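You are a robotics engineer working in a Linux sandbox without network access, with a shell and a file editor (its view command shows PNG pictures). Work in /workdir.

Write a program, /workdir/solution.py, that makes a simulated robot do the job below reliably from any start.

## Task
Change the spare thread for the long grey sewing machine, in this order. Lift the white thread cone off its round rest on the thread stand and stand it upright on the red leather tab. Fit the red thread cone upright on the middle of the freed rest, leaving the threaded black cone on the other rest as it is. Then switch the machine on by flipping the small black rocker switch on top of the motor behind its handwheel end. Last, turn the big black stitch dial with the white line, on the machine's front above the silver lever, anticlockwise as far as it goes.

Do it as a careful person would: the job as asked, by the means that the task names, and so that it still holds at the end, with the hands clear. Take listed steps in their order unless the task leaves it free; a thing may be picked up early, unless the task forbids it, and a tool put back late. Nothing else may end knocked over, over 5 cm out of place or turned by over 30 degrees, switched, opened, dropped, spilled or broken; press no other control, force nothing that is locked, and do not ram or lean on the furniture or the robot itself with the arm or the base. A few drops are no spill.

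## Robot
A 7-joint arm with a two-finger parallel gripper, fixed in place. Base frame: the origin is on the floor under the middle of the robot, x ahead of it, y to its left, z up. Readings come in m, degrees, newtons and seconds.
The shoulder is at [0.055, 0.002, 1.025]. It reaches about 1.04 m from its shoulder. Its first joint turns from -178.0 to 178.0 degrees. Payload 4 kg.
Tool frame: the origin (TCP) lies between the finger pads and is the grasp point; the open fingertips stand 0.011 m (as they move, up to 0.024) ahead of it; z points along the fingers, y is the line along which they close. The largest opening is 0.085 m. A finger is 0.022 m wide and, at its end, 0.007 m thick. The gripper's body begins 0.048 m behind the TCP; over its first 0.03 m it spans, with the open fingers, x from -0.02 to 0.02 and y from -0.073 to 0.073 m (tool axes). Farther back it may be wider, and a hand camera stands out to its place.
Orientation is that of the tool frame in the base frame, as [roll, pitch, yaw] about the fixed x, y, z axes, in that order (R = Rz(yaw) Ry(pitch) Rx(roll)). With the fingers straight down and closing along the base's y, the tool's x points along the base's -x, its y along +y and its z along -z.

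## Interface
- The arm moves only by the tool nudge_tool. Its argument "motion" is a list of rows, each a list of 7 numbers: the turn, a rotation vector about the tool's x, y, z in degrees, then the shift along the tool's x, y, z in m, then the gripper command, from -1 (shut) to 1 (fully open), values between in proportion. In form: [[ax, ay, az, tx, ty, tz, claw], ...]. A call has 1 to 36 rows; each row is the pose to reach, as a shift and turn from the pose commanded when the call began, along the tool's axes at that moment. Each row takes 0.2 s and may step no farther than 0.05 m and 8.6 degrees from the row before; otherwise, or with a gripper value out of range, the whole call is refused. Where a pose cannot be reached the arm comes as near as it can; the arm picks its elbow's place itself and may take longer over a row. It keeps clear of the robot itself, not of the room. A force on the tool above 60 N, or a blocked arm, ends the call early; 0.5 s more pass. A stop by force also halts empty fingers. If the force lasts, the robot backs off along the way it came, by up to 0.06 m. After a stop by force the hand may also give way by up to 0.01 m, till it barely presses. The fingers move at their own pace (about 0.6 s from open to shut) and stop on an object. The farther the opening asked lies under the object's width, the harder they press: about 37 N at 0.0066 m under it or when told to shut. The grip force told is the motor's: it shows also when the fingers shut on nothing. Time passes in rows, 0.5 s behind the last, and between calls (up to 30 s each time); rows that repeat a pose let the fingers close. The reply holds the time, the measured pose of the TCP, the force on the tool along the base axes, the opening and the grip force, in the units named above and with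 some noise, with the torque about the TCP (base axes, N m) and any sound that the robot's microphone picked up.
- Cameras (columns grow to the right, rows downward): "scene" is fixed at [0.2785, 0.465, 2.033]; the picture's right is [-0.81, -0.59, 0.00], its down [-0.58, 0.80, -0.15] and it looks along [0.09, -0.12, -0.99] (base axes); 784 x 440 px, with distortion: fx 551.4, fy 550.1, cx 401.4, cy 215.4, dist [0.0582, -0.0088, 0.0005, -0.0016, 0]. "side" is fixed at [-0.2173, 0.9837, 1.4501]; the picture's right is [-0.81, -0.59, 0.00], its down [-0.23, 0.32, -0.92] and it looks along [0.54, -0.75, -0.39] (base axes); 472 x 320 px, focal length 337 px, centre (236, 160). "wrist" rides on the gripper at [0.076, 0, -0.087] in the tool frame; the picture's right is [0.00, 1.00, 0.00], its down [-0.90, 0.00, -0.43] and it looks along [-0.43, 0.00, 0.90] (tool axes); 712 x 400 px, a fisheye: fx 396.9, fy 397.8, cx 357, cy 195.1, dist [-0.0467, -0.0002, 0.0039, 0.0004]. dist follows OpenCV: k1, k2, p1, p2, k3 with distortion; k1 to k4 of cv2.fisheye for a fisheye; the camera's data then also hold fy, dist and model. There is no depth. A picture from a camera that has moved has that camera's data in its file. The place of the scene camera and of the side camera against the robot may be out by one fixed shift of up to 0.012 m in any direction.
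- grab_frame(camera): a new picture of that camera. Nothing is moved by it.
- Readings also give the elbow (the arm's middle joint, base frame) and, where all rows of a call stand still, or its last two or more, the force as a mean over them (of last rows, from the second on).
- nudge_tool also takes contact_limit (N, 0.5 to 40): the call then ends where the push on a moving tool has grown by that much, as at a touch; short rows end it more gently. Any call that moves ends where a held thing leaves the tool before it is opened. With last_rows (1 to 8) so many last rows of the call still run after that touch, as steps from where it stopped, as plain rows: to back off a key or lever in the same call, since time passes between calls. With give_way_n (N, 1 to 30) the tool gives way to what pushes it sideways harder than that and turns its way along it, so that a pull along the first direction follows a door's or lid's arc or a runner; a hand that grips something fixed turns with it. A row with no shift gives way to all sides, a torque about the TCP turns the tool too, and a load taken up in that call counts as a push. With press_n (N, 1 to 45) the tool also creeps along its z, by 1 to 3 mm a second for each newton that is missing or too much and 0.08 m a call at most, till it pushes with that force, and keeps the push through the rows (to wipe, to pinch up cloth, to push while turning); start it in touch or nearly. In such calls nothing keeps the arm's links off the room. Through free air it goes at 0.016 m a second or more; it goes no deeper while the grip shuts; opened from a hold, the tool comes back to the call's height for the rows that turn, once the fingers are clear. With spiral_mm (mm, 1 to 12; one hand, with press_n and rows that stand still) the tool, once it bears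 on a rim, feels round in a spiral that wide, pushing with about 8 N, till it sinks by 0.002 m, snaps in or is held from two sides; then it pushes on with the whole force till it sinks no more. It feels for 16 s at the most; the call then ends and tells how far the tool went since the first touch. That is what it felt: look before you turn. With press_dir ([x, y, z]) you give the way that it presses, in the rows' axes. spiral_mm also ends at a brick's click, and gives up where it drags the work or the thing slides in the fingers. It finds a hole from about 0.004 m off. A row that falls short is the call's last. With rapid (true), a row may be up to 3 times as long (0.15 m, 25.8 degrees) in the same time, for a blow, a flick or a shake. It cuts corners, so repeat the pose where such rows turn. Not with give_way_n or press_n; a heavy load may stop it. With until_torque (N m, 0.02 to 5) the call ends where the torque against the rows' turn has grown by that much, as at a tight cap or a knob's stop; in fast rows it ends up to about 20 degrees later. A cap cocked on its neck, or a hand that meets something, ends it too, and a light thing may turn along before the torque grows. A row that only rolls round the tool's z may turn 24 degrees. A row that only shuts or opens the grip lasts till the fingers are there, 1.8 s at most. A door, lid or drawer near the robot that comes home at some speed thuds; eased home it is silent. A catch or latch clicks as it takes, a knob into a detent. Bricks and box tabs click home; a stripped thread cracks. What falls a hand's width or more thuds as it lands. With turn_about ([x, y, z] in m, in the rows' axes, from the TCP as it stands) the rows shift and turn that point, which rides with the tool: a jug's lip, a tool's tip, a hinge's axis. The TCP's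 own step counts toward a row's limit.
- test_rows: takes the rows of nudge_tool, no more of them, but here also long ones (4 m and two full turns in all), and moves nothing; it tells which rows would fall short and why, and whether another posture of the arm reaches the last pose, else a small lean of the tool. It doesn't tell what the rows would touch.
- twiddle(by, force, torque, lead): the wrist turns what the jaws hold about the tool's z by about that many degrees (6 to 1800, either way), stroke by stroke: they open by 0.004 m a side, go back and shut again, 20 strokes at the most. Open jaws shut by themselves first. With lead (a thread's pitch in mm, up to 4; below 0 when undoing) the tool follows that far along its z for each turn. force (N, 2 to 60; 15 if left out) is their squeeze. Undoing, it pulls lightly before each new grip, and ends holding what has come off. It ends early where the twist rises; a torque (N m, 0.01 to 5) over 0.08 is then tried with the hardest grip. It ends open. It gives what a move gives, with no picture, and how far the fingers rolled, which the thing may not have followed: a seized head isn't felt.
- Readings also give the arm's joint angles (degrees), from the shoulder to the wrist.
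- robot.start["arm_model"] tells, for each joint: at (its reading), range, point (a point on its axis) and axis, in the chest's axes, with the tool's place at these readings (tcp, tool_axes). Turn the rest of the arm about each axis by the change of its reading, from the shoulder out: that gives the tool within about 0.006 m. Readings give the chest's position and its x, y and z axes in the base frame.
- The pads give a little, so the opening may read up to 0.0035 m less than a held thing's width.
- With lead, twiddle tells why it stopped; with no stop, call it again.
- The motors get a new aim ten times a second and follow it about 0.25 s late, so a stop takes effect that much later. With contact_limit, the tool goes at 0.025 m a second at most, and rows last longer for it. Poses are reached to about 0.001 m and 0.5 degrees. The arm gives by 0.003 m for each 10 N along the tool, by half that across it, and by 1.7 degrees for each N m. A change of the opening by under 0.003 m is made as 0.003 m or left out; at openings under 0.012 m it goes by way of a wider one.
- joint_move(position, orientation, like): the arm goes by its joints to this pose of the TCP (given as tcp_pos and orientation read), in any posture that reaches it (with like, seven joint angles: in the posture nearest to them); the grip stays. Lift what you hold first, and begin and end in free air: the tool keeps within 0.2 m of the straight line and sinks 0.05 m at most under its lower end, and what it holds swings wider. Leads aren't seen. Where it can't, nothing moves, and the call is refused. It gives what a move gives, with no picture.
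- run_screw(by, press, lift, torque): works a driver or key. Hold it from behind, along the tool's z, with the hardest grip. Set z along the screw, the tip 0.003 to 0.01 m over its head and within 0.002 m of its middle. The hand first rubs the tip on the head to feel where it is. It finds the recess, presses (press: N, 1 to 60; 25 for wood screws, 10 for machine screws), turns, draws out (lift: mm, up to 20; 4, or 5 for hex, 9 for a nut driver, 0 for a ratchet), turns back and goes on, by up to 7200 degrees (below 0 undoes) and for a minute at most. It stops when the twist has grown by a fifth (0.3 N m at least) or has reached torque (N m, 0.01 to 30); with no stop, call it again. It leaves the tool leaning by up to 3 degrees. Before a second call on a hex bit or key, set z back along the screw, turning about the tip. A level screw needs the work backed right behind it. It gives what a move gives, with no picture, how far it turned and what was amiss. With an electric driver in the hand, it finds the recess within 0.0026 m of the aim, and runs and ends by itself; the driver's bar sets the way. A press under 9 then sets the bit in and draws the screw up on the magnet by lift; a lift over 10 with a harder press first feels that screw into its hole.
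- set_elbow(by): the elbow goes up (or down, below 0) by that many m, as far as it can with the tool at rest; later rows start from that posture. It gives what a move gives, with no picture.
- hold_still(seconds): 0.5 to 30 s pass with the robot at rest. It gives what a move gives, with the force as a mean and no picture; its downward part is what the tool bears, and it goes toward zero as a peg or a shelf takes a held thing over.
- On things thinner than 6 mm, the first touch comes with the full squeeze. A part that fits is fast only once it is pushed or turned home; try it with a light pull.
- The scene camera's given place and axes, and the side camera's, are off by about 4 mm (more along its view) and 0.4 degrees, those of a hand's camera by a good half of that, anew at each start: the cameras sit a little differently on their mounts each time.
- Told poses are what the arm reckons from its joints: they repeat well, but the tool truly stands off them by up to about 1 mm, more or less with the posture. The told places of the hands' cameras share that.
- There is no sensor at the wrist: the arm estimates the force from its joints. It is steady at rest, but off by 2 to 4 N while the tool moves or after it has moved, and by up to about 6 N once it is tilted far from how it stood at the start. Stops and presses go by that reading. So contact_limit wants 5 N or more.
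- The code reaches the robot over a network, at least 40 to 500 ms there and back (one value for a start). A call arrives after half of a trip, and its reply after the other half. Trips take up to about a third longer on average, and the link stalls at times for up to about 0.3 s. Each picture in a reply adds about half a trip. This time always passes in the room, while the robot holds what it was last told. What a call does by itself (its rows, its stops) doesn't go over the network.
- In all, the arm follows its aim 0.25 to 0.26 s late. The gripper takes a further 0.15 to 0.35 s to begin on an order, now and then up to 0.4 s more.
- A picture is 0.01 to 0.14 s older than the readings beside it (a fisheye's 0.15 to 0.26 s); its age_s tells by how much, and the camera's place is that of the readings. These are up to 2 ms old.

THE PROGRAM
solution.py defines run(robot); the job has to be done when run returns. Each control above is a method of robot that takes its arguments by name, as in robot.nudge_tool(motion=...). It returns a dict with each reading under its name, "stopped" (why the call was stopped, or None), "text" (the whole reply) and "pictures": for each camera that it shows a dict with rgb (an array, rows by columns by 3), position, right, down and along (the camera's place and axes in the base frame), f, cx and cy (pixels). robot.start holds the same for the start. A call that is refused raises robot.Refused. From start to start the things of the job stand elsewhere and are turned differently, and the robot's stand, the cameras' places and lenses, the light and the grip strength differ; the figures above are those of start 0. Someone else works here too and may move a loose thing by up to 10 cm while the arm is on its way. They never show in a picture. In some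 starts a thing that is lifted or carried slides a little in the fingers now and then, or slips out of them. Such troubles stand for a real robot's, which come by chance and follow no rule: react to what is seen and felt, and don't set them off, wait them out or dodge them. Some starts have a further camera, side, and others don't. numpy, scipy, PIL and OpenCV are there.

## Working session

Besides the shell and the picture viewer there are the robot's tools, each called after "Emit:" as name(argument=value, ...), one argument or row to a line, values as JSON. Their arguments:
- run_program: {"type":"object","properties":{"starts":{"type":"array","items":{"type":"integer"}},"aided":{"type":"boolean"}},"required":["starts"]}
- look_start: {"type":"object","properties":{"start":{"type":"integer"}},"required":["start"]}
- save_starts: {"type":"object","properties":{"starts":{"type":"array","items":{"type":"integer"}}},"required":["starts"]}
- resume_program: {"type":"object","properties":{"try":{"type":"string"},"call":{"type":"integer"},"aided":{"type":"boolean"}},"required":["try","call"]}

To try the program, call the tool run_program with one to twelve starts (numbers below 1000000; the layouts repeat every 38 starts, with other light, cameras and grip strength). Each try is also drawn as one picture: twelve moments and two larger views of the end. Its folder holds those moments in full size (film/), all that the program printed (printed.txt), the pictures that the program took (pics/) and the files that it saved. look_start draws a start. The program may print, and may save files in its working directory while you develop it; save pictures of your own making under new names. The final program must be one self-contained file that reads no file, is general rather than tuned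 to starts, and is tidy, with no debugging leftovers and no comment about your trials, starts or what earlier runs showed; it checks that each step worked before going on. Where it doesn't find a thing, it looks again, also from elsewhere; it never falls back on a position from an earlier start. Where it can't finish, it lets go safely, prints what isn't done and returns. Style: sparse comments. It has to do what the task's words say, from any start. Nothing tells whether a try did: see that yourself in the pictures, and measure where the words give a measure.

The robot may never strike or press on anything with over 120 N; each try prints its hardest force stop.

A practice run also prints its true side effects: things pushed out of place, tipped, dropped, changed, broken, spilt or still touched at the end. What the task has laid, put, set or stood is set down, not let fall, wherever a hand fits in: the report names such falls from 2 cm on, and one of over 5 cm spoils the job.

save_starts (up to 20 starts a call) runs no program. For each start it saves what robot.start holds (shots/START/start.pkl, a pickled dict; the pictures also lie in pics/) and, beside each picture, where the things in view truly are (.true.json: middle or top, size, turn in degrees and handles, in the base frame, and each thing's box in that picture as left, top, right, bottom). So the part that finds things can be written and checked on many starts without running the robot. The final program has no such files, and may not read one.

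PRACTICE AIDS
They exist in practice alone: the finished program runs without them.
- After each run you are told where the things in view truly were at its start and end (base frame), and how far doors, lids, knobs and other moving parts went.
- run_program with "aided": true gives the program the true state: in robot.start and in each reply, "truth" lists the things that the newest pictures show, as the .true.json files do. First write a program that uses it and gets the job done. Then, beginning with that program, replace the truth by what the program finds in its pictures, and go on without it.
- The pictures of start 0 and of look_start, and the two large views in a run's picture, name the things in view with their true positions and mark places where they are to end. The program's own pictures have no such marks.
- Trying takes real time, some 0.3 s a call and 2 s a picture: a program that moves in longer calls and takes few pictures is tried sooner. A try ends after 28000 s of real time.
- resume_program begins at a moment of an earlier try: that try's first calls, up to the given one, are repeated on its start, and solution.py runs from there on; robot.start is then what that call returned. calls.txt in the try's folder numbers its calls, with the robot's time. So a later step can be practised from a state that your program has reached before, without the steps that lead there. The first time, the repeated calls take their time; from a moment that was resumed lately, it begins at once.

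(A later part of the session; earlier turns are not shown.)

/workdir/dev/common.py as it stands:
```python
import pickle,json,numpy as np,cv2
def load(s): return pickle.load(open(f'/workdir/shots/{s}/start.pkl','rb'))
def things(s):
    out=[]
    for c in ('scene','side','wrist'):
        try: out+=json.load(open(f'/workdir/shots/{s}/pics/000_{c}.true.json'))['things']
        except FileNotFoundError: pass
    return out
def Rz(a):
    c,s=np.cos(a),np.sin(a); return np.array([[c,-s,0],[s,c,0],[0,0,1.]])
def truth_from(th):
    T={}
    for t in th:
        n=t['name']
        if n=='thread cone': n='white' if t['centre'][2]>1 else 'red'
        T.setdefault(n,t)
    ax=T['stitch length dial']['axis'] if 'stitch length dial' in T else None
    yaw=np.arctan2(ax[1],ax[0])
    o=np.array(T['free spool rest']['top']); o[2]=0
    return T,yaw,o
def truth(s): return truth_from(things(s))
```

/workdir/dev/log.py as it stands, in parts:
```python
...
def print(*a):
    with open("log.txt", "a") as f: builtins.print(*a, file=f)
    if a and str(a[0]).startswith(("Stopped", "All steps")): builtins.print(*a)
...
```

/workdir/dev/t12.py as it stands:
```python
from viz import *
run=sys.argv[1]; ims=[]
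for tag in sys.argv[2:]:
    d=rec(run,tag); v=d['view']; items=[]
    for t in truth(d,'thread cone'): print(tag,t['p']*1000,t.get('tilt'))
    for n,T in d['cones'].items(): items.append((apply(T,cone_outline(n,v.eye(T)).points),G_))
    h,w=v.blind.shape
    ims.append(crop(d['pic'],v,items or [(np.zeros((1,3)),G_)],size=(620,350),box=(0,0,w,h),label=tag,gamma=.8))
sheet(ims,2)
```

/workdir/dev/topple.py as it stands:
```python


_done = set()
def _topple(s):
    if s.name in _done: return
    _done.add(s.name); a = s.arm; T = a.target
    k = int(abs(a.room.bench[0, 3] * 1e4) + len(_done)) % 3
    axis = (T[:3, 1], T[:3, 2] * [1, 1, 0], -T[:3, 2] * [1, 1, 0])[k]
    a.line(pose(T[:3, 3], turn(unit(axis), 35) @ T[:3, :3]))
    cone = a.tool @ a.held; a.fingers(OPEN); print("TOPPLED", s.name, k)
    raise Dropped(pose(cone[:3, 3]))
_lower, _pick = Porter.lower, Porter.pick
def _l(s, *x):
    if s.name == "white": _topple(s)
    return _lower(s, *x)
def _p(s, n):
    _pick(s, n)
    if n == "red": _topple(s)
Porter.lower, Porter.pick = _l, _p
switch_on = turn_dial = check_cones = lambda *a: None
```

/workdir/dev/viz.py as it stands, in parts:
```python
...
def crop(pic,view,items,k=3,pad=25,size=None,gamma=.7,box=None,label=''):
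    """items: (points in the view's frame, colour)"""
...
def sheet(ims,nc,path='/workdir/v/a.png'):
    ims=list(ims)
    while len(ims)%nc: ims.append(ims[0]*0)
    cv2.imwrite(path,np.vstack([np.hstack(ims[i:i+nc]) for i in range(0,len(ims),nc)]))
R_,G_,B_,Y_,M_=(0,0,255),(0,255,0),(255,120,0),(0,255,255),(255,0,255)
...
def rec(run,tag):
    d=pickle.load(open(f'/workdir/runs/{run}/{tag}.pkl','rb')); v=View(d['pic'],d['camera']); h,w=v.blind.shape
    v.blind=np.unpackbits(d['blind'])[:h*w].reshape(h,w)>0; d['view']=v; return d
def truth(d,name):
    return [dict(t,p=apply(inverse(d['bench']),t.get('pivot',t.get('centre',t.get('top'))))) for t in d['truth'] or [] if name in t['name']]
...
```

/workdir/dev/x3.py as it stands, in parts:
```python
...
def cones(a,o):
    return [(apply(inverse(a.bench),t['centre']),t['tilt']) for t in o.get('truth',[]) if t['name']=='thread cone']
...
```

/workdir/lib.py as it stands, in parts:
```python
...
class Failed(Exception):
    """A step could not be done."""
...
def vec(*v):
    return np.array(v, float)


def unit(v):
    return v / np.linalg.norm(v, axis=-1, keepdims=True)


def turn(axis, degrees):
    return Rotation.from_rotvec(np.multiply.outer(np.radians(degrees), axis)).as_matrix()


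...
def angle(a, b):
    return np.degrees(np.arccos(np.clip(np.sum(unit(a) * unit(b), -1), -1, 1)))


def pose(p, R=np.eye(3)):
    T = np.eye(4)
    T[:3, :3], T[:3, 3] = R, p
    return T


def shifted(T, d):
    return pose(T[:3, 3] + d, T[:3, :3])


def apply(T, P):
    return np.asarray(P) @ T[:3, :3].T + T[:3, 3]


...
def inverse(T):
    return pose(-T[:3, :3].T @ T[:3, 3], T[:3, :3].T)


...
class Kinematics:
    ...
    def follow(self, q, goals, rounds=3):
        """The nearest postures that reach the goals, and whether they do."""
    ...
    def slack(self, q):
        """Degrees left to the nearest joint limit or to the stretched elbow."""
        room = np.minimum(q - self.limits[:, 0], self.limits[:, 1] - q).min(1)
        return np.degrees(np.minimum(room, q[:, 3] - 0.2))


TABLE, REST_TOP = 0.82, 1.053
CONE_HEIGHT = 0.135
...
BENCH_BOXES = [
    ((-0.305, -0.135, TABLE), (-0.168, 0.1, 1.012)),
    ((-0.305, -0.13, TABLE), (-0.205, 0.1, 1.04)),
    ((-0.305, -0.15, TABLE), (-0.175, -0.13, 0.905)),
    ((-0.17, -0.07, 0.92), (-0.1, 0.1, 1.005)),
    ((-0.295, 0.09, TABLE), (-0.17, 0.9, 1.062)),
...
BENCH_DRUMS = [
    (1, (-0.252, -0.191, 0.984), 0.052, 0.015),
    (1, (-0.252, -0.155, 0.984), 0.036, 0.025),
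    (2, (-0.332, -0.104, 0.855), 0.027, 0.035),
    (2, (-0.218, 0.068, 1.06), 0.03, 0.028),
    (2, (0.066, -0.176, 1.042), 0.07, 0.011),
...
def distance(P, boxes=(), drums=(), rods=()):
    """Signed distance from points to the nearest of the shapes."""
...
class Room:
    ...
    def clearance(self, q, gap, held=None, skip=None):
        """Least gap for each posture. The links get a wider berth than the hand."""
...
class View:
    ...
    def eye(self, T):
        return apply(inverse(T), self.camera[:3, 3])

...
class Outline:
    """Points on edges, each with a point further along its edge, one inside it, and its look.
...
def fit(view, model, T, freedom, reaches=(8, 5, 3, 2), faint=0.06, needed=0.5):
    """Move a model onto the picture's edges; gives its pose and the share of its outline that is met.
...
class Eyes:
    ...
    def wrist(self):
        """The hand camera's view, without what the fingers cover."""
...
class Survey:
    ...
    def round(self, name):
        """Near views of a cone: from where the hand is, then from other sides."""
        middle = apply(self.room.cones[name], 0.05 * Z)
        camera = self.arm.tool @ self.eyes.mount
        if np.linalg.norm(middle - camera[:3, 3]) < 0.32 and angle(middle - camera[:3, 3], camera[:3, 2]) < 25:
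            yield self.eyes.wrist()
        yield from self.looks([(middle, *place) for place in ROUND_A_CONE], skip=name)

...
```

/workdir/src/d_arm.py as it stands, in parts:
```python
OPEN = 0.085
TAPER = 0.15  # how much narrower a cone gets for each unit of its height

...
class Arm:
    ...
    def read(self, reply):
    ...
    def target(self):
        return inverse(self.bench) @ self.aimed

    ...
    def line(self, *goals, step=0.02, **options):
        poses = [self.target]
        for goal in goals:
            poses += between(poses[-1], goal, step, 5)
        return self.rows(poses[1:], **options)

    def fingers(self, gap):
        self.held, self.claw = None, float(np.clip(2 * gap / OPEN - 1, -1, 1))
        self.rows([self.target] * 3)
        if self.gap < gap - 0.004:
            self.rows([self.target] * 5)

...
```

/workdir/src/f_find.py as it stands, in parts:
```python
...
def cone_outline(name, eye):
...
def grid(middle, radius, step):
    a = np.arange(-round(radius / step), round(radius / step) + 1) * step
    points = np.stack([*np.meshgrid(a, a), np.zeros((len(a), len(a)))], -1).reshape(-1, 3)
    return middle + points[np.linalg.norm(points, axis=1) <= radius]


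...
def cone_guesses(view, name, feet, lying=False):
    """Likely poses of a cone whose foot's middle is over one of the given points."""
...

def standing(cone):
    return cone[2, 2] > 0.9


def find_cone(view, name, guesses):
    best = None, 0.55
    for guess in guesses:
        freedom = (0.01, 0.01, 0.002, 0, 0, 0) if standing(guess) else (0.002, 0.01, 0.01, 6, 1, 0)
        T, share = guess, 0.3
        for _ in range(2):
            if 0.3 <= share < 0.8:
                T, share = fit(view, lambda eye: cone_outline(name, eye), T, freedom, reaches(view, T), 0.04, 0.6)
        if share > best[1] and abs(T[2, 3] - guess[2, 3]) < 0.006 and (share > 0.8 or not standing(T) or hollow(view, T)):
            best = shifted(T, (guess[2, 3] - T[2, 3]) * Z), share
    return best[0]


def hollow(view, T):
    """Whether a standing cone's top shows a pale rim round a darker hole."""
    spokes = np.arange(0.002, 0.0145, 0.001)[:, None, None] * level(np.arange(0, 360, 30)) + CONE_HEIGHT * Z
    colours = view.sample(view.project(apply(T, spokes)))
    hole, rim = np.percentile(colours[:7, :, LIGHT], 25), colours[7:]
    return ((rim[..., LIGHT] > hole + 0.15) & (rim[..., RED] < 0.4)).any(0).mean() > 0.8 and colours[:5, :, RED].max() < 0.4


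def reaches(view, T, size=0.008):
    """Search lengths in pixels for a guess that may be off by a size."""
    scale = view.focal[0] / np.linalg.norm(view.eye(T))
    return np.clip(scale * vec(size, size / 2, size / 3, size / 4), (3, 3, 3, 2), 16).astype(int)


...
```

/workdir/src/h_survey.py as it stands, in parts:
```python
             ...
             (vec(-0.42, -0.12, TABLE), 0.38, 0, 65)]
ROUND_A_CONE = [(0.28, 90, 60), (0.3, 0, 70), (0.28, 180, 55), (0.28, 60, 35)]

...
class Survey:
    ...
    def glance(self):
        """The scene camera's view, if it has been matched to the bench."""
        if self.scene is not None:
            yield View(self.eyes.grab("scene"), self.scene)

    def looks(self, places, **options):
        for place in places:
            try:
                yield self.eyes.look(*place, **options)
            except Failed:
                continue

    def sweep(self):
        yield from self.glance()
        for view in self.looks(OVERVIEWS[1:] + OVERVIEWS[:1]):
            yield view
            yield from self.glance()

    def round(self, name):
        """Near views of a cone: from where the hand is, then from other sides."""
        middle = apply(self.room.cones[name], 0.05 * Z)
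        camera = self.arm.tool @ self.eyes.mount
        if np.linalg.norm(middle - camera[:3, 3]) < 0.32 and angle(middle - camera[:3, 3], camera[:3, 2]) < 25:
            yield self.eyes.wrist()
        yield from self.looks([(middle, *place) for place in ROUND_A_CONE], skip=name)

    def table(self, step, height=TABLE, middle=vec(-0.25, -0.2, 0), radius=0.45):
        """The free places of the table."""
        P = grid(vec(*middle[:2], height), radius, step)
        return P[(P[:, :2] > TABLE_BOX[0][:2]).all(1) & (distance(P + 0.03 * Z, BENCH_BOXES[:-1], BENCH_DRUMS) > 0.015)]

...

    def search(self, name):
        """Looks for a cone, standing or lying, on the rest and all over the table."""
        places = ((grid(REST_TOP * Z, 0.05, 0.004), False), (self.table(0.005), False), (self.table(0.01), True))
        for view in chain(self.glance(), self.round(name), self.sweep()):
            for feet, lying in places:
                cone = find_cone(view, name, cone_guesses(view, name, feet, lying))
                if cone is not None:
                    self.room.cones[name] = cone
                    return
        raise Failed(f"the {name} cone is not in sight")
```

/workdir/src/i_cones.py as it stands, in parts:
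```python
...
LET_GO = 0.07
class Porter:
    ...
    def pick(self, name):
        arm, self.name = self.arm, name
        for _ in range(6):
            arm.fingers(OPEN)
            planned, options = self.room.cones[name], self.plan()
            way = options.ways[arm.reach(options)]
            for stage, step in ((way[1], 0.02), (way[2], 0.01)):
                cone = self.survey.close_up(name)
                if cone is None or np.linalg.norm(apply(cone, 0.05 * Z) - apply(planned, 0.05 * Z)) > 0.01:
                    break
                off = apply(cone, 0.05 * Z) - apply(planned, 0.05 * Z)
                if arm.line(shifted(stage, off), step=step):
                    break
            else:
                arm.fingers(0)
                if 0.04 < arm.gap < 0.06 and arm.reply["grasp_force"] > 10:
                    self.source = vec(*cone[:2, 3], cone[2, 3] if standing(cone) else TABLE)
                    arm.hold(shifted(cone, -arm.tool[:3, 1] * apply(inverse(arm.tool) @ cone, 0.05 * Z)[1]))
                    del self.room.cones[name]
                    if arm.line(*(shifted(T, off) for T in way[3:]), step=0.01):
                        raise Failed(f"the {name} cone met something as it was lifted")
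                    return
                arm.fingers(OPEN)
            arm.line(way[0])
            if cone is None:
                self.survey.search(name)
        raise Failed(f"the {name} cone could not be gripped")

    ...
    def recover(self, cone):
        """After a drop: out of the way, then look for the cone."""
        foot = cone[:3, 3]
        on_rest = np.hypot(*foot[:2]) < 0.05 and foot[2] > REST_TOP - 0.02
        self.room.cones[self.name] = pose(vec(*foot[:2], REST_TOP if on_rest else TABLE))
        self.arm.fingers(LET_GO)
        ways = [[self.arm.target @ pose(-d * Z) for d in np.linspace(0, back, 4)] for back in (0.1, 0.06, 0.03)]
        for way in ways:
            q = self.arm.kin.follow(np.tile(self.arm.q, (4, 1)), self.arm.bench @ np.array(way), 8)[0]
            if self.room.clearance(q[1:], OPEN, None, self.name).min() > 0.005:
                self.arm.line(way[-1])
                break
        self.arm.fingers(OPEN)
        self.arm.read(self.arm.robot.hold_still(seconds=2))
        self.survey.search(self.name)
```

Emit:
run_program(
  starts=[9,10,12],
  aided=true,
)

```text
start 9: the program ran to its end; ended at 97 s after 46 calls; force stops 0; side effects: cone was dropped, not set down; picture: runs/013_start9/film.png
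truly, at the start (base frame, m): thread cone middle [0.664, 0.566, 1.12], turned 90.0 degrees; leather tab middle [0.275, 0.241, 0.821], turned -63.0 degrees; thread cone middle [0.29, 0.35, 0.887], turned -20.0 degrees; free spool rest top [0.664, 0.566, 1.053], turned 90.0 degrees; machine power switch middle [0.493, 0.507, 1.015], turned to -12.0 degrees (shut -12.0, open 12.0); stitch length dial middle [0.348, 0.575, 0.925], turned to 60.0 degrees (shut 0.0, open 120.0); handwheel middle [0.412, 0.388, 0.984], turned to 0.0 degrees (shut 0.0, open 360.0)
truly, at the end (base frame, m): thread cone middle [0.314, 0.285, 0.89], turned 154.0 degrees; leather tab middle [0.281, 0.246, 0.821], turned -61.0 degrees; thread cone middle [0.29, 0.35, 0.887], turned -20.0 degrees; free spool rest top [0.664, 0.566, 1.053], turned 90.0 degrees; machine power switch middle [0.493, 0.507, 1.015], turned to -12.0 degrees (shut -12.0, open 12.0); stitch length dial middle [0.348, 0.575, 0.925], turned to 60.0 degrees (shut 0.0, open 120.0); handwheel middle [0.412, 0.388, 0.984], turned to 0.0 degrees (shut 0.0, open 360.0); oil reservoir lid middle [0.333, 0.465, 0.886], turned to -0.0 degrees (shut 0.0, open 110.0); reverse lever middle [0.328, 0.575, 0.871], turned to -0.0 degrees (shut 0.0, open 22.0); large webbing roll middle [0.695, 0.473, 0.831], turned -140.0 degrees; slate webbing roll middle [0.702, 0.495, 0.854], turned 90.0 degrees; oily tissue middle [0.517, 0.636, 0.841], its own corners [[0.596, 0.535, 0.847], [0.531, 0.759, 0.848], [0.432, 0.731, 0.84], [0.508, 0.519, 0.881]], 90% lying open; thin cord middle [0.345, 0.628, 0.824]; thin cord middle [0.344, 0.629, 0.823]; thin cord middle [0.345, 0.634, 0.822]; thin cord middle [0.342, 0.637, 0.828]
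truly, parts that move: machine power switch turns from -12 (shut) to 12 (open) degrees: -12 at the start, -12 to -12 on the way, -12 at the end; stitch length dial turns from 0 (shut) to 120 (open) degrees: 60 at the start, 60 to 60 on the way, 60 at the end; handwheel turns from 0 (shut) to 360 (open) degrees: 0 at the start, 0 to 0 on the way, 0 at the end; oil reservoir lid turns from 0 (shut) to 110 (open) degrees: -0 at the start, -0 to -0 on the way, -0 at the end; winder tension knob turns from 0 (shut) to 180 (open) degrees: 90 at the start, 90 to 90 on the way, 90 at the end; reverse lever turns from 0 (shut) to 22 (open) degrees: -0 at the start, -0 to -0 on the way, -0 at the end; bobbin winder latch turns from 0 (shut) to 46 (open) degrees: 0 at the start, 0 to 0 on the way, 0 at the end
Stopped: there is no room to take the white cone and set it down. Not done: standing the white cone on the leather tab; fitting the red cone on the rest; switching the machine on; turning the stitch dial to its stop; checking that both cones still stand in their places.

start 10: the program ran to its end; ended at 75 s after 39 calls; force stops 0; side effects: cone tipped; cone was dropped, not set down; picture: runs/013_start10/film.png
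truly, at the start (base frame, m): thread cone middle [0.614, 0.516, 1.12], turned 90.0 degrees; leather tab middle [0.153, 0.262, 0.821], turned -46.0 degrees; thread cone middle [0.414, 0.159, 0.887], turned -141.0 degrees; free spool rest top [0.614, 0.516, 1.053], turned 90.0 degrees; machine power switch middle [0.443, 0.457, 1.015], turned to -12.0 degrees (shut -12.0, open 12.0); stitch length dial middle [0.298, 0.525, 0.925], turned to 60.0 degrees (shut 0.0, open 120.0); handwheel middle [0.362, 0.338, 0.984], turned to 0.0 degrees (shut 0.0, open 360.0)
truly, at the end (base frame, m): thread cone middle [0.053, 0.143, 0.842], turned 134.0 degrees; leather tab middle [0.152, 0.262, 0.821], turned -46.0 degrees; thread cone middle [0.414, 0.159, 0.887], turned -141.0 degrees; free spool rest top [0.614, 0.516, 1.053], turned 90.0 degrees; machine power switch middle [0.443, 0.457, 1.015], turned to -12.0 degrees (shut -12.0, open 12.0); stitch length dial middle [0.298, 0.525, 0.925], turned to 60.0 degrees (shut 0.0, open 120.0); handwheel middle [0.362, 0.338, 0.984], turned to 0.0 degrees (shut 0.0, open 360.0); oil reservoir lid middle [0.283, 0.415, 0.886], turned to -0.0 degrees (shut 0.0, open 110.0); reverse lever middle [0.278, 0.525, 0.871], turned to -0.0 degrees (shut 0.0, open 22.0); winder tension knob middle [0.396, 0.584, 1.077], turned to 90.0 degrees (shut 0.0, open 180.0); thin cord middle [0.295, 0.578, 0.824]; thin cord middle [0.294, 0.579, 0.823]; thin cord middle [0.292, 0.587, 0.828]; thin cord middle [0.295, 0.584, 0.822]; thin cord middle [0.293, 0.587, 0.825]; thin cord middle [0.293, 0.588, 0.827]
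truly, parts that move: machine power switch turns from -12 (shut) to 12 (open) degrees: -12 at the start, -12 to -12 on the way, -12 at the end; stitch length dial turns from 0 (shut) to 120 (open) degrees: 60 at the start, 60 to 60 on the way, 60 at the end; handwheel turns from 0 (shut) to 360 (open) degrees: 0 at the start, 0 to 0 on the way, 0 at the end; oil reservoir lid turns from 0 (shut) to 110 (open) degrees: -0 at the start, -0 to -0 on the way, -0 at the end; reverse lever turns from 0 (shut) to 22 (open) degrees: -0 at the start, -0 to -0 on the way, -0 at the end; winder tension knob turns from 0 (shut) to 180 (open) degrees: 90 at the start, 90 to 90 on the way, 90 at the end; bobbin winder latch turns from 0 (shut) to 46 (open) degrees: 0 at the start, 0 to 0 on the way, 0 at the end
Stopped: there is no room to take the white cone and set it down. Not done: standing the white cone on the leather tab; fitting the red cone on the rest; switching the machine on; turning the stitch dial to its stop; checking that both cones still stand in their places.

start 12: the program ran to its end; ended at 228 s after 133 calls; force stops 0; side effects: none; picture: runs/013_start12/film.png
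truly, at the start (base frame, m): thread cone middle [0.466, -0.664, 1.12], turned 0.0 degrees; leather tab middle [0.183, -0.24, 0.821], turned 26.0 degrees; thread cone middle [0.092, -0.425, 0.887], turned 108.0 degrees; free spool rest top [0.466, -0.664, 1.053], turned 0.0 degrees; machine power switch middle [0.407, -0.493, 1.015], turned to -12.0 degrees (shut -12.0, open 12.0); stitch length dial middle [0.475, -0.348, 0.925], turned to 60.0 degrees (shut 0.0, open 120.0); oil reservoir lid middle [0.365, -0.333, 0.886], turned to -0.0 degrees (shut 0.0, open 110.0)
truly, at the end (base frame, m): thread cone middle [0.181, -0.243, 0.89], turned -71.0 degrees; leather tab middle [0.182, -0.243, 0.821], turned 28.0 degrees; thread cone middle [0.466, -0.663, 1.12], turned 83.0 degrees; free spool rest top [0.466, -0.664, 1.053], turned 0.0 degrees; machine power switch middle [0.407, -0.493, 1.015], turned to -12.0 degrees (shut -12.0, open 12.0); stitch length dial middle [0.475, -0.348, 0.925], turned to 60.0 degrees (shut 0.0, open 120.0); sewing thread middle [0.403, -0.74, 1.248]; threaded cone middle [0.29, -0.73, 1.121], turned 0.0 degrees; winder tension knob middle [0.534, -0.446, 1.077], turned to 90.0 degrees (shut 0.0, open 180.0); handwheel middle [0.288, -0.412, 0.984], turned to 0.0 degrees (shut 0.0, open 360.0); slate webbing roll middle [0.395, -0.702, 0.854], turned 0.0 degrees; wound bobbin middle [0.629, -0.422, 1.05], turned 0.0 degrees; large webbing roll middle [0.373, -0.695, 0.831], turned 130.0 degrees; bobbin winder latch middle [0.65, -0.437, 1.05], turned to 0.0 degrees (shut 0.0, open 46.0); cone holder peg middle [0.506, -0.625, 0.839], turned 0.0 degrees; sewing thread middle [0.732, -0.593, 1.19]
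truly, parts that move: machine power switch turns from -12 (shut) to 12 (open) degrees: -12 at the start, -12 to -12 on the way, -12 at the end; stitch length dial turns from 0 (shut) to 120 (open) degrees: 60 at the start, 60 to 60 on the way, 60 at the end; oil reservoir lid turns from 0 (shut) to 110 (open) degrees: -0 at the start, -0 to -0 on the way, -0 at the end; reverse lever turns from 0 (shut) to 22 (open) degrees: -0 at the start, -0 to -0 on the way, -0 at the end; winder tension knob turns from 0 (shut) to 180 (open) degrees: 90 at the start, 90 to 90 on the way, 90 at the end; handwheel turns from 0 (shut) to 360 (open) degrees: 0 at the start, 0 to 0 on the way, 0 at the end; bobbin winder latch turns from 0 (shut) to 46 (open) degrees: 0 at the start, 0 to 0 on the way, 0 at the end
All steps are done.
```

```bash
cd /workdir && for s in 9 10 12; do echo == $s; sed -n '/TOPPLED/,$p' runs/013_start$s/log.txt | grep -v "find_tab\|find_rest\|travel\|put_back" | sed 's/the force on the tool changed by as much as was asked.*\[\]/touch/' | cut -c1-140 | awk '!(/pick white/ && c++>2) && !(/!! pick/ && e++>0)' | head -42; done
```

```text
== 9
TOPPLED white 2
  54.7 !! put Dropped [-364.5,-301.1,933.8]@0.0
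  54.7 > recover [-364.5,-301.1,933.8]@0.0
  63.0 > search white
  63.0   find_cone scene08 white share 0.53 = None [0.5s]
  63.0   find_cone scene08 white share 0.68 = None [0.6s]
  63.0   find_cone scene08 white lying share 0.63 = [-335.8,-227.5,853.0] LYING[ 0.98 -0.15 -0.12]@168.0 [0.6s]
  63.0 > pick white
  83.9   find_cone wrist09 white lying share 0.87 = [-339.1,-239.9,853.0] LYING[-0.99 -0.05 -0.11]@-0.0 [0.6s]
  87.3 !! pick Failed there is no room to take the white cone and set it down
  87.3 > pick white
  89.6 > pick white
Stopped: there is no room to take the white cone and set it down. Not done: standing the white cone on the leather tab; fitting the red cone
== 10
TOPPLED white 1
  56.0 !! put Dropped [-480.6,-273.8,931.8]@0.0
  56.0 > recover [-480.6,-273.8,931.8]@0.0
  63.8 > search white
  63.8   find_cone scene08 white share 0.41 = None [0.1s]
  63.8   find_cone scene08 white share 0.71 = [-120.8,176.3,820.0]@0.0 [0.6s]
  63.8 > pick white
  66.1 !! pick Failed there is no room to take the white cone and set it down
  66.1 > pick white
  68.4 > pick white
Stopped: there is no room to take the white cone and set it down. Not done: standing the white cone on the leather tab; fitting the red cone
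== 12
TOPPLED white 0
  63.4 !! put Dropped [-417.1,-311.3,932.4]@0.0
  63.4 > recover [-417.1,-311.3,932.4]@0.0
  70.8 > search white
  70.8   find_cone scene08 white share 0.43 = None [0.2s]
  70.8   find_cone scene08 white share 0.96 = [-425.5,-274.9,820.0]@0.0 [0.6s]
  70.8 > pick white
  77.8   find_cone wrist09 white share 0.99 = [-424.6,-275.1,820.0]@0.0 [0.1s]
  80.2   find_cone wrist10 white share 0.98 = [-424.9,-274.0,820.0]@0.0 [0.1s]
  84.2   hold gap 0.0488 force 42.3 in tool [-43.0,0.0,25.1] = None [0.0s]
  87.4 > put 
  89.5   find_cone wrist11 red share 0.81 = [-239.5,-374.2,820.0]@0.0 [0.4s]
  89.5   find_cone scene12 red share 0.84 = [-239.3,-375.1,820.0]@0.0 [0.5s]
 100.5   * stopped in row 15: touch F [0.2, -0.7, -1.4] M [0.15, 0.21, -0.07] z 0.8698
 101.7   * stopped in row 3: touch F [0.3, -0.4, -1.2] M [0.13, 0.16, -0.01] z 0.8698
 101.7   lower spot [-421.8,-284.9,823.0] foot [-421.7,-285.3,820.0]@0.0 F [ 0.4  0.3 -1.2] = True [0.0s]
 107.9   find_cone wrist13 white share 0.99 = [-421.5,-285.7,821.5]@0.0 [0.4s]
 117.2   find_cone wrist14 white share 0.90 = [-421.5,-284.9,821.5]@0.0 [0.3s]
 117.2   seated white = True [1.5s]
 117.2 > pick red
 133.3   find_cone wrist15 red share 0.91 = [-238.6,-374.5,820.0]@0.0 [0.1s]
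 135.7   find_cone wrist16 red share 0.95 = [-238.8,-374.0,820.0]@0.0 [0.1s]
 139.4   hold gap 0.0515 force 43.6 in tool [-47.2,0.3,17.0] = None [0.0s]
 146.3   *  ['heard: thud'] F [2.4, 2.4, 3.2] M [0.01, 0.62, -0.55] z 0.97
TOPPLED red 1
 146.3 > recover [-267.0,-373.0,928.3]@0.0
 153.8 > search red
 153.8   find_cone scene17 red share 0.00 = None [0.0s]
 153.8   find_cone scene17 red share 0.87 = [-268.9,-375.0,820.0]@0.0 [0.5s]
 153.8 > pick red
 160.9   find_cone wrist18 red share 0.92 = [-267.8,-374.1,820.0]@0.0 [0.1s]
 163.3   find_cone wrist19 red share 0.93 = [-267.9,-374.0,820.0]@0.0 [0.1s]
 167.5   hold gap 0.0515 force 44.6 in tool [-42.5,0.0,24.3] = None [0.0s]
 170.7 > put 
 186.4   * stopped in row 12: touch F [3.3, 1.2, 3.0] M [-0.15, 0.46, -0.1] z 1.106
 188.2   * stopped in row 6: touch F [2.7, 1.5, 2.9] M [-0.12, 0.44, -0.11] z 1.1058
 188.2   lower spot [0.0,0.0,1053.0] foot [0.3,0.2,1056.9]@-45.2 F [-1.5  2.7  2.9] = True [0.0s]
 194.3   find_cone wrist20 red share 0.78 = [-3.0,-6.2,1053.0]@0.0 [0.4s]
 194.3   seated red = False [0.5s]
 194.3 > pick red
 199.4   find_cone wrist21 red share 0.80 = [-3.1,-5.9,1053.0]@0.0 [0.1s]
 201.8   find_cone wrist22 red share 0.84 = [-2.8,-5.6,1053.0]@0.0 [0.1s]
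```

```bash
cd /workdir && python3 - <<'E'
import cv2,glob,numpy as np
ims=[]
for s in (9,10):
    f=sorted(glob.glob(f'runs/013_start{s}/pics/*.png')); print(f[-3:])
    for p in f[-2:]: ims.append(cv2.resize(cv2.imread(p),(640,360)))
cv2.imwrite('v/a.png',np.vstack([np.hstack(ims[:2]),np.hstack(ims[2:])]))
E
```

```text
['runs/013_start9/pics/033_scene.png', 'runs/013_start9/pics/042_scene.png', 'runs/013_start9/pics/051_wrist.png']
['runs/013_start10/pics/033_wrist.png', 'runs/013_start10/pics/034_scene.png', 'runs/013_start10/pics/043_scene.png']
```

View /workdir/v/a.png

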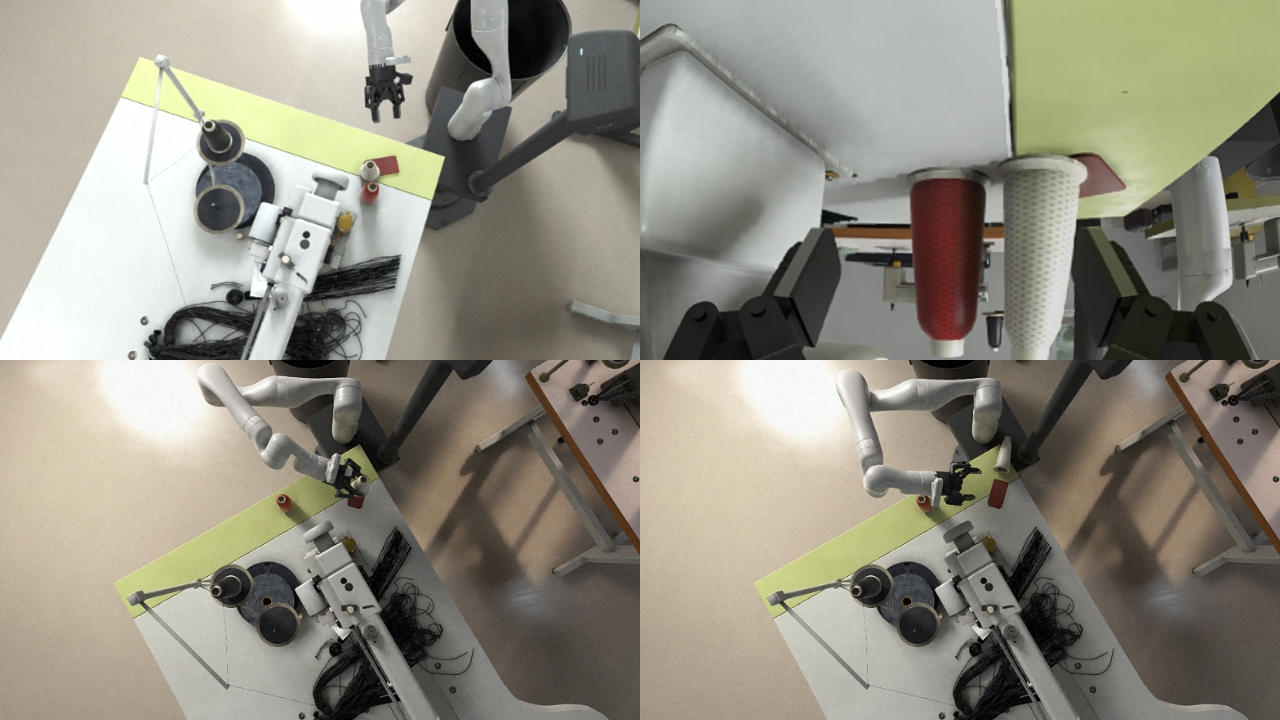

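```bash
cd /workdir/dev && cat > t15.py <<'E'
from viz import *
ims=[]
for p in sorted(glob.glob('/workdir/runs/01[03]_*/wrist*.pkl')):
    run,tag=p.split('/')[-2],p.split('/')[-1][:-4]; d=rec(run,tag)
    if d['held'] is None: continue
    v=d['view']; C=d['tool']@d['held']; name='white' if 'white' not in d['cones'] else 'red'
    t=min(truth(d,'thread cone'),key=lambda t:np.linalg.norm(t['p']-C[:3,3]))
    y=d['tool'][:3,1]; R=np.column_stack([np.cross(y,C[:3,2]),y,C[:3,2]]); G=pose(apply(C,.05*Z),Rotation.from_matrix(R).as_matrix())
    def model(eye):
        o=cone_outline(name,eye+.05*Z); return Outline(o.points-.05*Z,o.ahead-.05*Z,o.inside-.05*Z,o.look)
    r=[fit(v,model,G@pose(dz*Z,turn(Y,a)),(.002,.001,.004,0,4,0),(16,10,6,4),.04,.4) for a in(0,-5,5) for dz in(0,-.005,.005)]
    T,s=max(r,key=lambda t:t[1]); F=T@pose(-.05*Z)
    print(run,tag,'model err',(apply(C,.0675*Z)-t['p'])*1000,'fit err',(apply(F,.0675*Z)-t['p'])*1000,'tilt',t['tilt'],round(angle(F[:3,2],Z),1),round(s,2))
    if len(ims)<6: ims.append(crop(d['pic'],v,[(apply(F,cone_outline(name,v.eye(F)).points),G_)],size=(400,330),box=(130,0,590,400),label=run[9:]+tag,gamma=.8))
sheet(ims,3)
E
python3 t15.py
```

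```text
010_start0 wrist06 model err [-3.2  2.1 -9.4] fit err [-3.9  4.  -6.3] tilt 2 1.4 0.5
010_start1 wrist06 model err [-1.   1.4  0.4] fit err [-0.8  0.6 -0.9] tilt 0 0.1 0.7
010_start3 wrist06 model err [-0.1 -0.2 -5.7] fit err [-0.3 -0.7 -0.2] tilt 1 0.4 0.62
010_start4 wrist06 model err [-0.1 -1.1  0.7] fit err [ 0.2 -0.8  0.8] tilt 0 0.1 0.74
010_start5 wrist06 model err [-0.2  0.3  0.3] fit err [-0.4  0.1  1.1] tilt 0 0.2 0.79
010_start5 wrist11 model err [ 0.2 -0.7 -1.6] fit err [0.1 0.2 0.8] tilt 0 0.5 0.74
010_start5 wrist16 model err [-0.2 -0.1 -1.7] fit err [-0.1 -0.9 -3.1] tilt 0 1.5 0.81
010_start6 wrist06 model err [ 0.7 -1.5 -2.5] fit err [ 0.6 -0.6  0.4] tilt 0 0.3 0.9
010_start7 wrist06 model err [-0.9 -0.2 -9.3] fit err [-1.  -1.6 -4.4] tilt 1 4.6 0.78
010_start8 wrist06 model err [-1.1 -0.1  0.4] fit err [-0.4 -0.2 -2.7] tilt 0 0.1 0.61
013_start10 wrist06 model err [ 1.5  0.5 -0.5] fit err [ 0.7  2.  -3. ] tilt 0 1.6 0.77
013_start12 wrist06 model err [-0.4  0.5  1.4] fit err [-0.4  0.3  0.1] tilt 0 0.1 0.62
013_start12 wrist11 model err [-0.4 -0.5 -2.5] fit err [-0.1 -0.4 -0.8] tilt 0 0.2 0.58
013_start9 wrist06 model err [ 0.9  0.  -9.7] fit err [ -0.2   1.7 -10.8] tilt 1 4.7 0.52
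```

View /workdir/v/a.png

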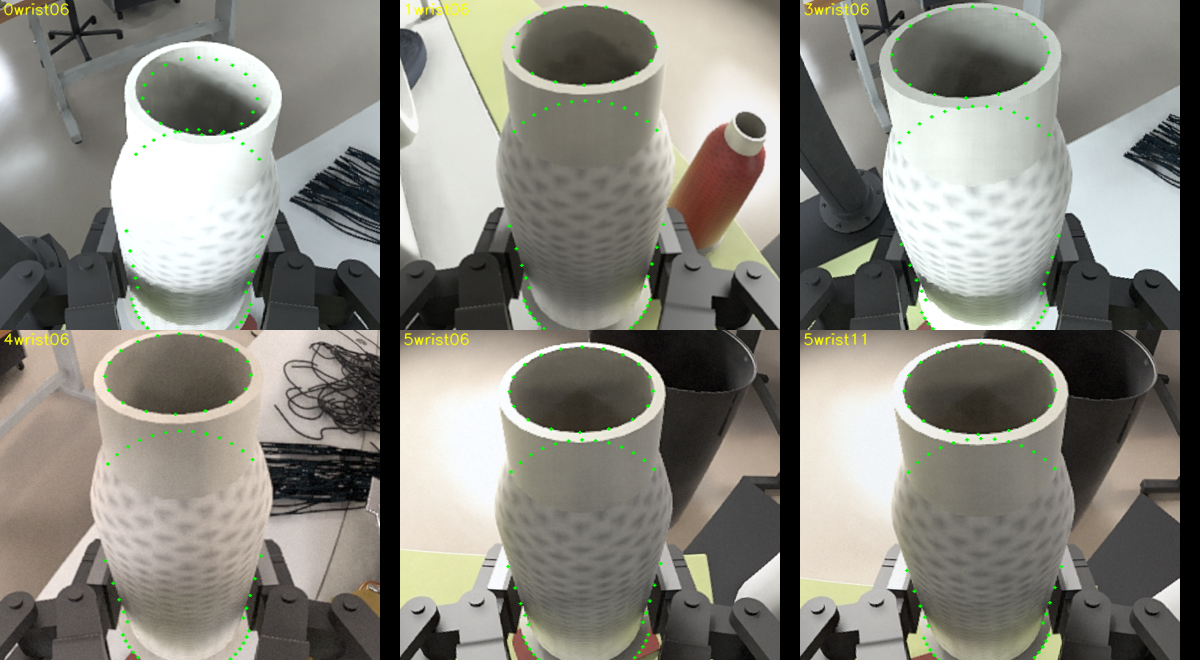

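```bash
cd /workdir && sed -n '/ 160.9/,/ 201.8/p' runs/013_start12/log.txt | grep -v "find_tab" | cut -c1-135 | sed 's/the force on the tool changed.*/touch/'; cd dev; python3 t12.py 013_start12 wrist19 wrist20
```

```text
 160.9   find_cone wrist18 red share 0.92 = [-267.8,-374.1,820.0]@0.0 [0.1s]
 163.3   find_cone wrist19 red share 0.93 = [-267.9,-374.0,820.0]@0.0 [0.1s]
 167.5   hold gap 0.0515 force 44.6 in tool [-42.5,0.0,24.3] = None [0.0s]
 170.7 > put 
 177.1   travel len 2.0 legs 2 to [-0.3,0.3,1202.0] z [ 0.43  0.75 -0.5 ] = True [0.0s]
 186.4   * stopped in row 12: touch
 188.2   * stopped in row 6: touch
 188.2   lower spot [0.0,0.0,1053.0] foot [0.3,0.2,1056.9]@-45.2 F [-1.5  2.7  2.9] = True [0.0s]
 194.3   find_cone wrist20 red share 0.78 = [-3.0,-6.2,1053.0]@0.0 [0.4s]
 194.3   find_rest wrist20 share 0.82 = [0.5,0.2,1053.0] [0.0s]
 194.3   seated red = False [0.5s]
 194.3 > pick red
 198.4   travel len 0.1 legs 1 to [-46.6,-81.3,1152.9] z [ 0.43  0.75 -0.5 ] = True [0.0s]
 199.4   find_cone wrist21 red share 0.80 = [-3.1,-5.9,1053.0]@0.0 [0.1s]
 201.8   find_cone wrist22 red share 0.84 = [-2.8,-5.6,1053.0]@0.0 [0.1s]
wrist19 [-421. -285.  890.] 0
wrist19 [-268.  -374.1  887. ] 0
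wrist20 [-421. -285.  890.] 0
wrist20 [  -2.9   -6.1 1120. ] 0
```

View /workdir/v/a.png

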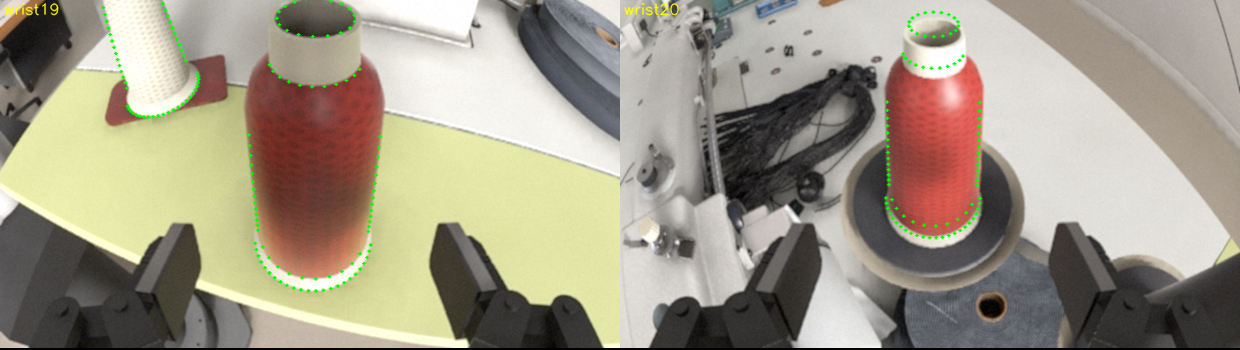

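```bash
cd /workdir && python3 - <<'E'
p='src/d_arm.py'; s=open(p).read()
s=s.replace('TAPER = 0.15 ','TAPER = 0.2 ')
s=s.replace('''    def fingers(self, gap):''','''    def slide(self, shift, skip=None):
        """Goes along a line as far as it is clear."""
        poses = np.array([shifted(self.target, t * shift) for t in np.linspace(0, 1, 11)])
        q, reached = self.kin.follow(np.tile(self.q, (len(poses), 1)), self.bench @ poses, 8)
        clear = self.room.clearance(q, self.gap, None, skip)
        good = reached & (self.kin.slack(q) > 1) & (clear > min(0.01, clear[0] - 0.002))
        self.line(poses[np.cumprod(good[1:]).sum()])

    def fingers(self, gap):''')
open(p,'w').write(s)

p='src/f_find.py'; s=open(p).read()
a=s.index('def find_cone'); b=s.index('def hollow')
s=s[:a]+'''def find_cone(view, name, guesses):
    """The best fit from the guesses; a standing cone may lean a little, as on the tab's edge, but is given upright."""
    best = None, 0.55
    for guess in guesses:
        T, share = guess, 0.3
        for lean in (0, 1.5):
            if 0.3 <= share < 0.8:
                freedom = (0.01, 0.01, 0.002, lean, lean, 0) if standing(guess) else (0.002, 0.01, 0.01, 6, 1, 0)
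                T, share = fit(view, lambda eye: cone_outline(name, eye), T, freedom, reaches(view, T), 0.04, 0.6)
        if share > best[1] and abs(T[2, 3] - guess[2, 3]) < 0.006:
            if not standing(guess):
                best = T, share
            elif angle(T[:3, 2], Z) < 6 and (share > 0.8 or hollow(view, T)):
                best = pose(vec(*waist(T)[:2], guess[2, 3])), share
    return best[0]


'''+s[b:]
s=s.replace('''def standing(cone):
    return cone[2, 2] > 0.9
''','''def standing(cone):
    return cone[2, 2] > 0.9


def waist(cone):
    return apply(cone, 0.05 * Z)
''')
open(p,'w').write(s)

p='src/h_survey.py'; s=open(p).read()
s=s[:s.index('    def search')]+'''    def search(self, name):
        """Looks for a cone, standing or lying, round where it was, till two views from different places agree."""
        last, seen = self.room.cones[name][:3, 3], []
        places = ((grid(REST_TOP * Z, 0.05, 0.004), False), (self.table(0.005, TABLE, last, 0.4), False),
                  (self.table(0.01, TABLE, last, 0.4), True))

        def views():
            yield self.eyes.wrist()
            yield from self.glance()
            self.arm.slide(0.12 * Z)
            for heading, cone in ((90, self.room.cones[name]), (0, seen[-1][0] if seen else self.room.cones[name])):
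                yield from self.looks([(waist(cone), 0.33, heading, 80, 90)], skip=name)
                yield from self.glance()
            yield from self.sweep()

        for view in views():
            eye = view.camera[:3, 3]
            for feet, lying in places:
                cone = find_cone(view, name, cone_guesses(view, name, feet, lying))
                if cone is None:
                    continue
                for other, other_eye in seen:
                    miss = np.linalg.norm(apply(cone, CONE_ENDS) - apply(other, CONE_ENDS), axis=1).max()
                    if miss < 0.015 and np.linalg.norm(eye - other_eye) > 0.05:
                        self.room.cones[name] = cone
                        return
                seen.append((cone, eye))
        raise Failed(f"the {name} cone is not in sight")
'''
s=s.replace('middle = apply(self.room.cones[name], 0.05 * Z)','middle = waist(self.room.cones[name])')
s=s.replace('distance(P + 0.03 * Z, BENCH_BOXES[:-1], BENCH_DRUMS) > 0.015','distance(P + 0.015 * Z, BENCH_BOXES, BENCH_DRUMS) > 0.015')
s=s.replace('ROUND_A_CONE = ','CONE_ENDS = np.outer((0, CONE_HEIGHT), Z)\nROUND_A_CONE = ')
open(p,'w').write(s)

p='src/i_cones.py'; s=open(p).read()
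a=s.index('        self.arm.fingers(LET_GO)\n        ways = ')
s=s[:a]+'''        self.arm.fingers(LET_GO)
        self.arm.slide(-0.08 * self.arm.target[:3, 2], self.name)
        self.arm.fingers(OPEN)
        self.survey.search(self.name)
'''
s=s.replace('np.linalg.norm(apply(cone, 0.05 * Z) - apply(planned, 0.05 * Z))','np.linalg.norm(waist(cone) - waist(planned))')
s=s.replace('off = apply(cone, 0.05 * Z) - apply(planned, 0.05 * Z)','off = waist(cone) - waist(planned)')
s=s.replace('apply(inverse(arm.tool) @ cone, 0.05 * Z)[1]','waist(inverse(arm.tool) @ cone)[1]')
open(p,'w').write(s)
p='dev/topple.py'; s=open(p).read()
s=s.replace("turn(unit(axis), 35)","turn(unit(axis), 60 if k == 0 else 55)")
open(p,'w').write(s)
E
./build.sh dev/log.py dev/topple.py; cat > dev/rb.sh <<'E'
#!/bin/bash
sed -n "/${2:-TOPPLED}/,\$p" runs/$1/log.txt | grep -v "find_tab\|find_rest\|travel\|put_back\|= None \[\|stopped in row.*changed" | sed 's/ \[[0-9.]*s\]//' | cut -c1-140 | head -${3:-40}
E
chmod +x dev/rb.sh
```

```text
(no output)
```

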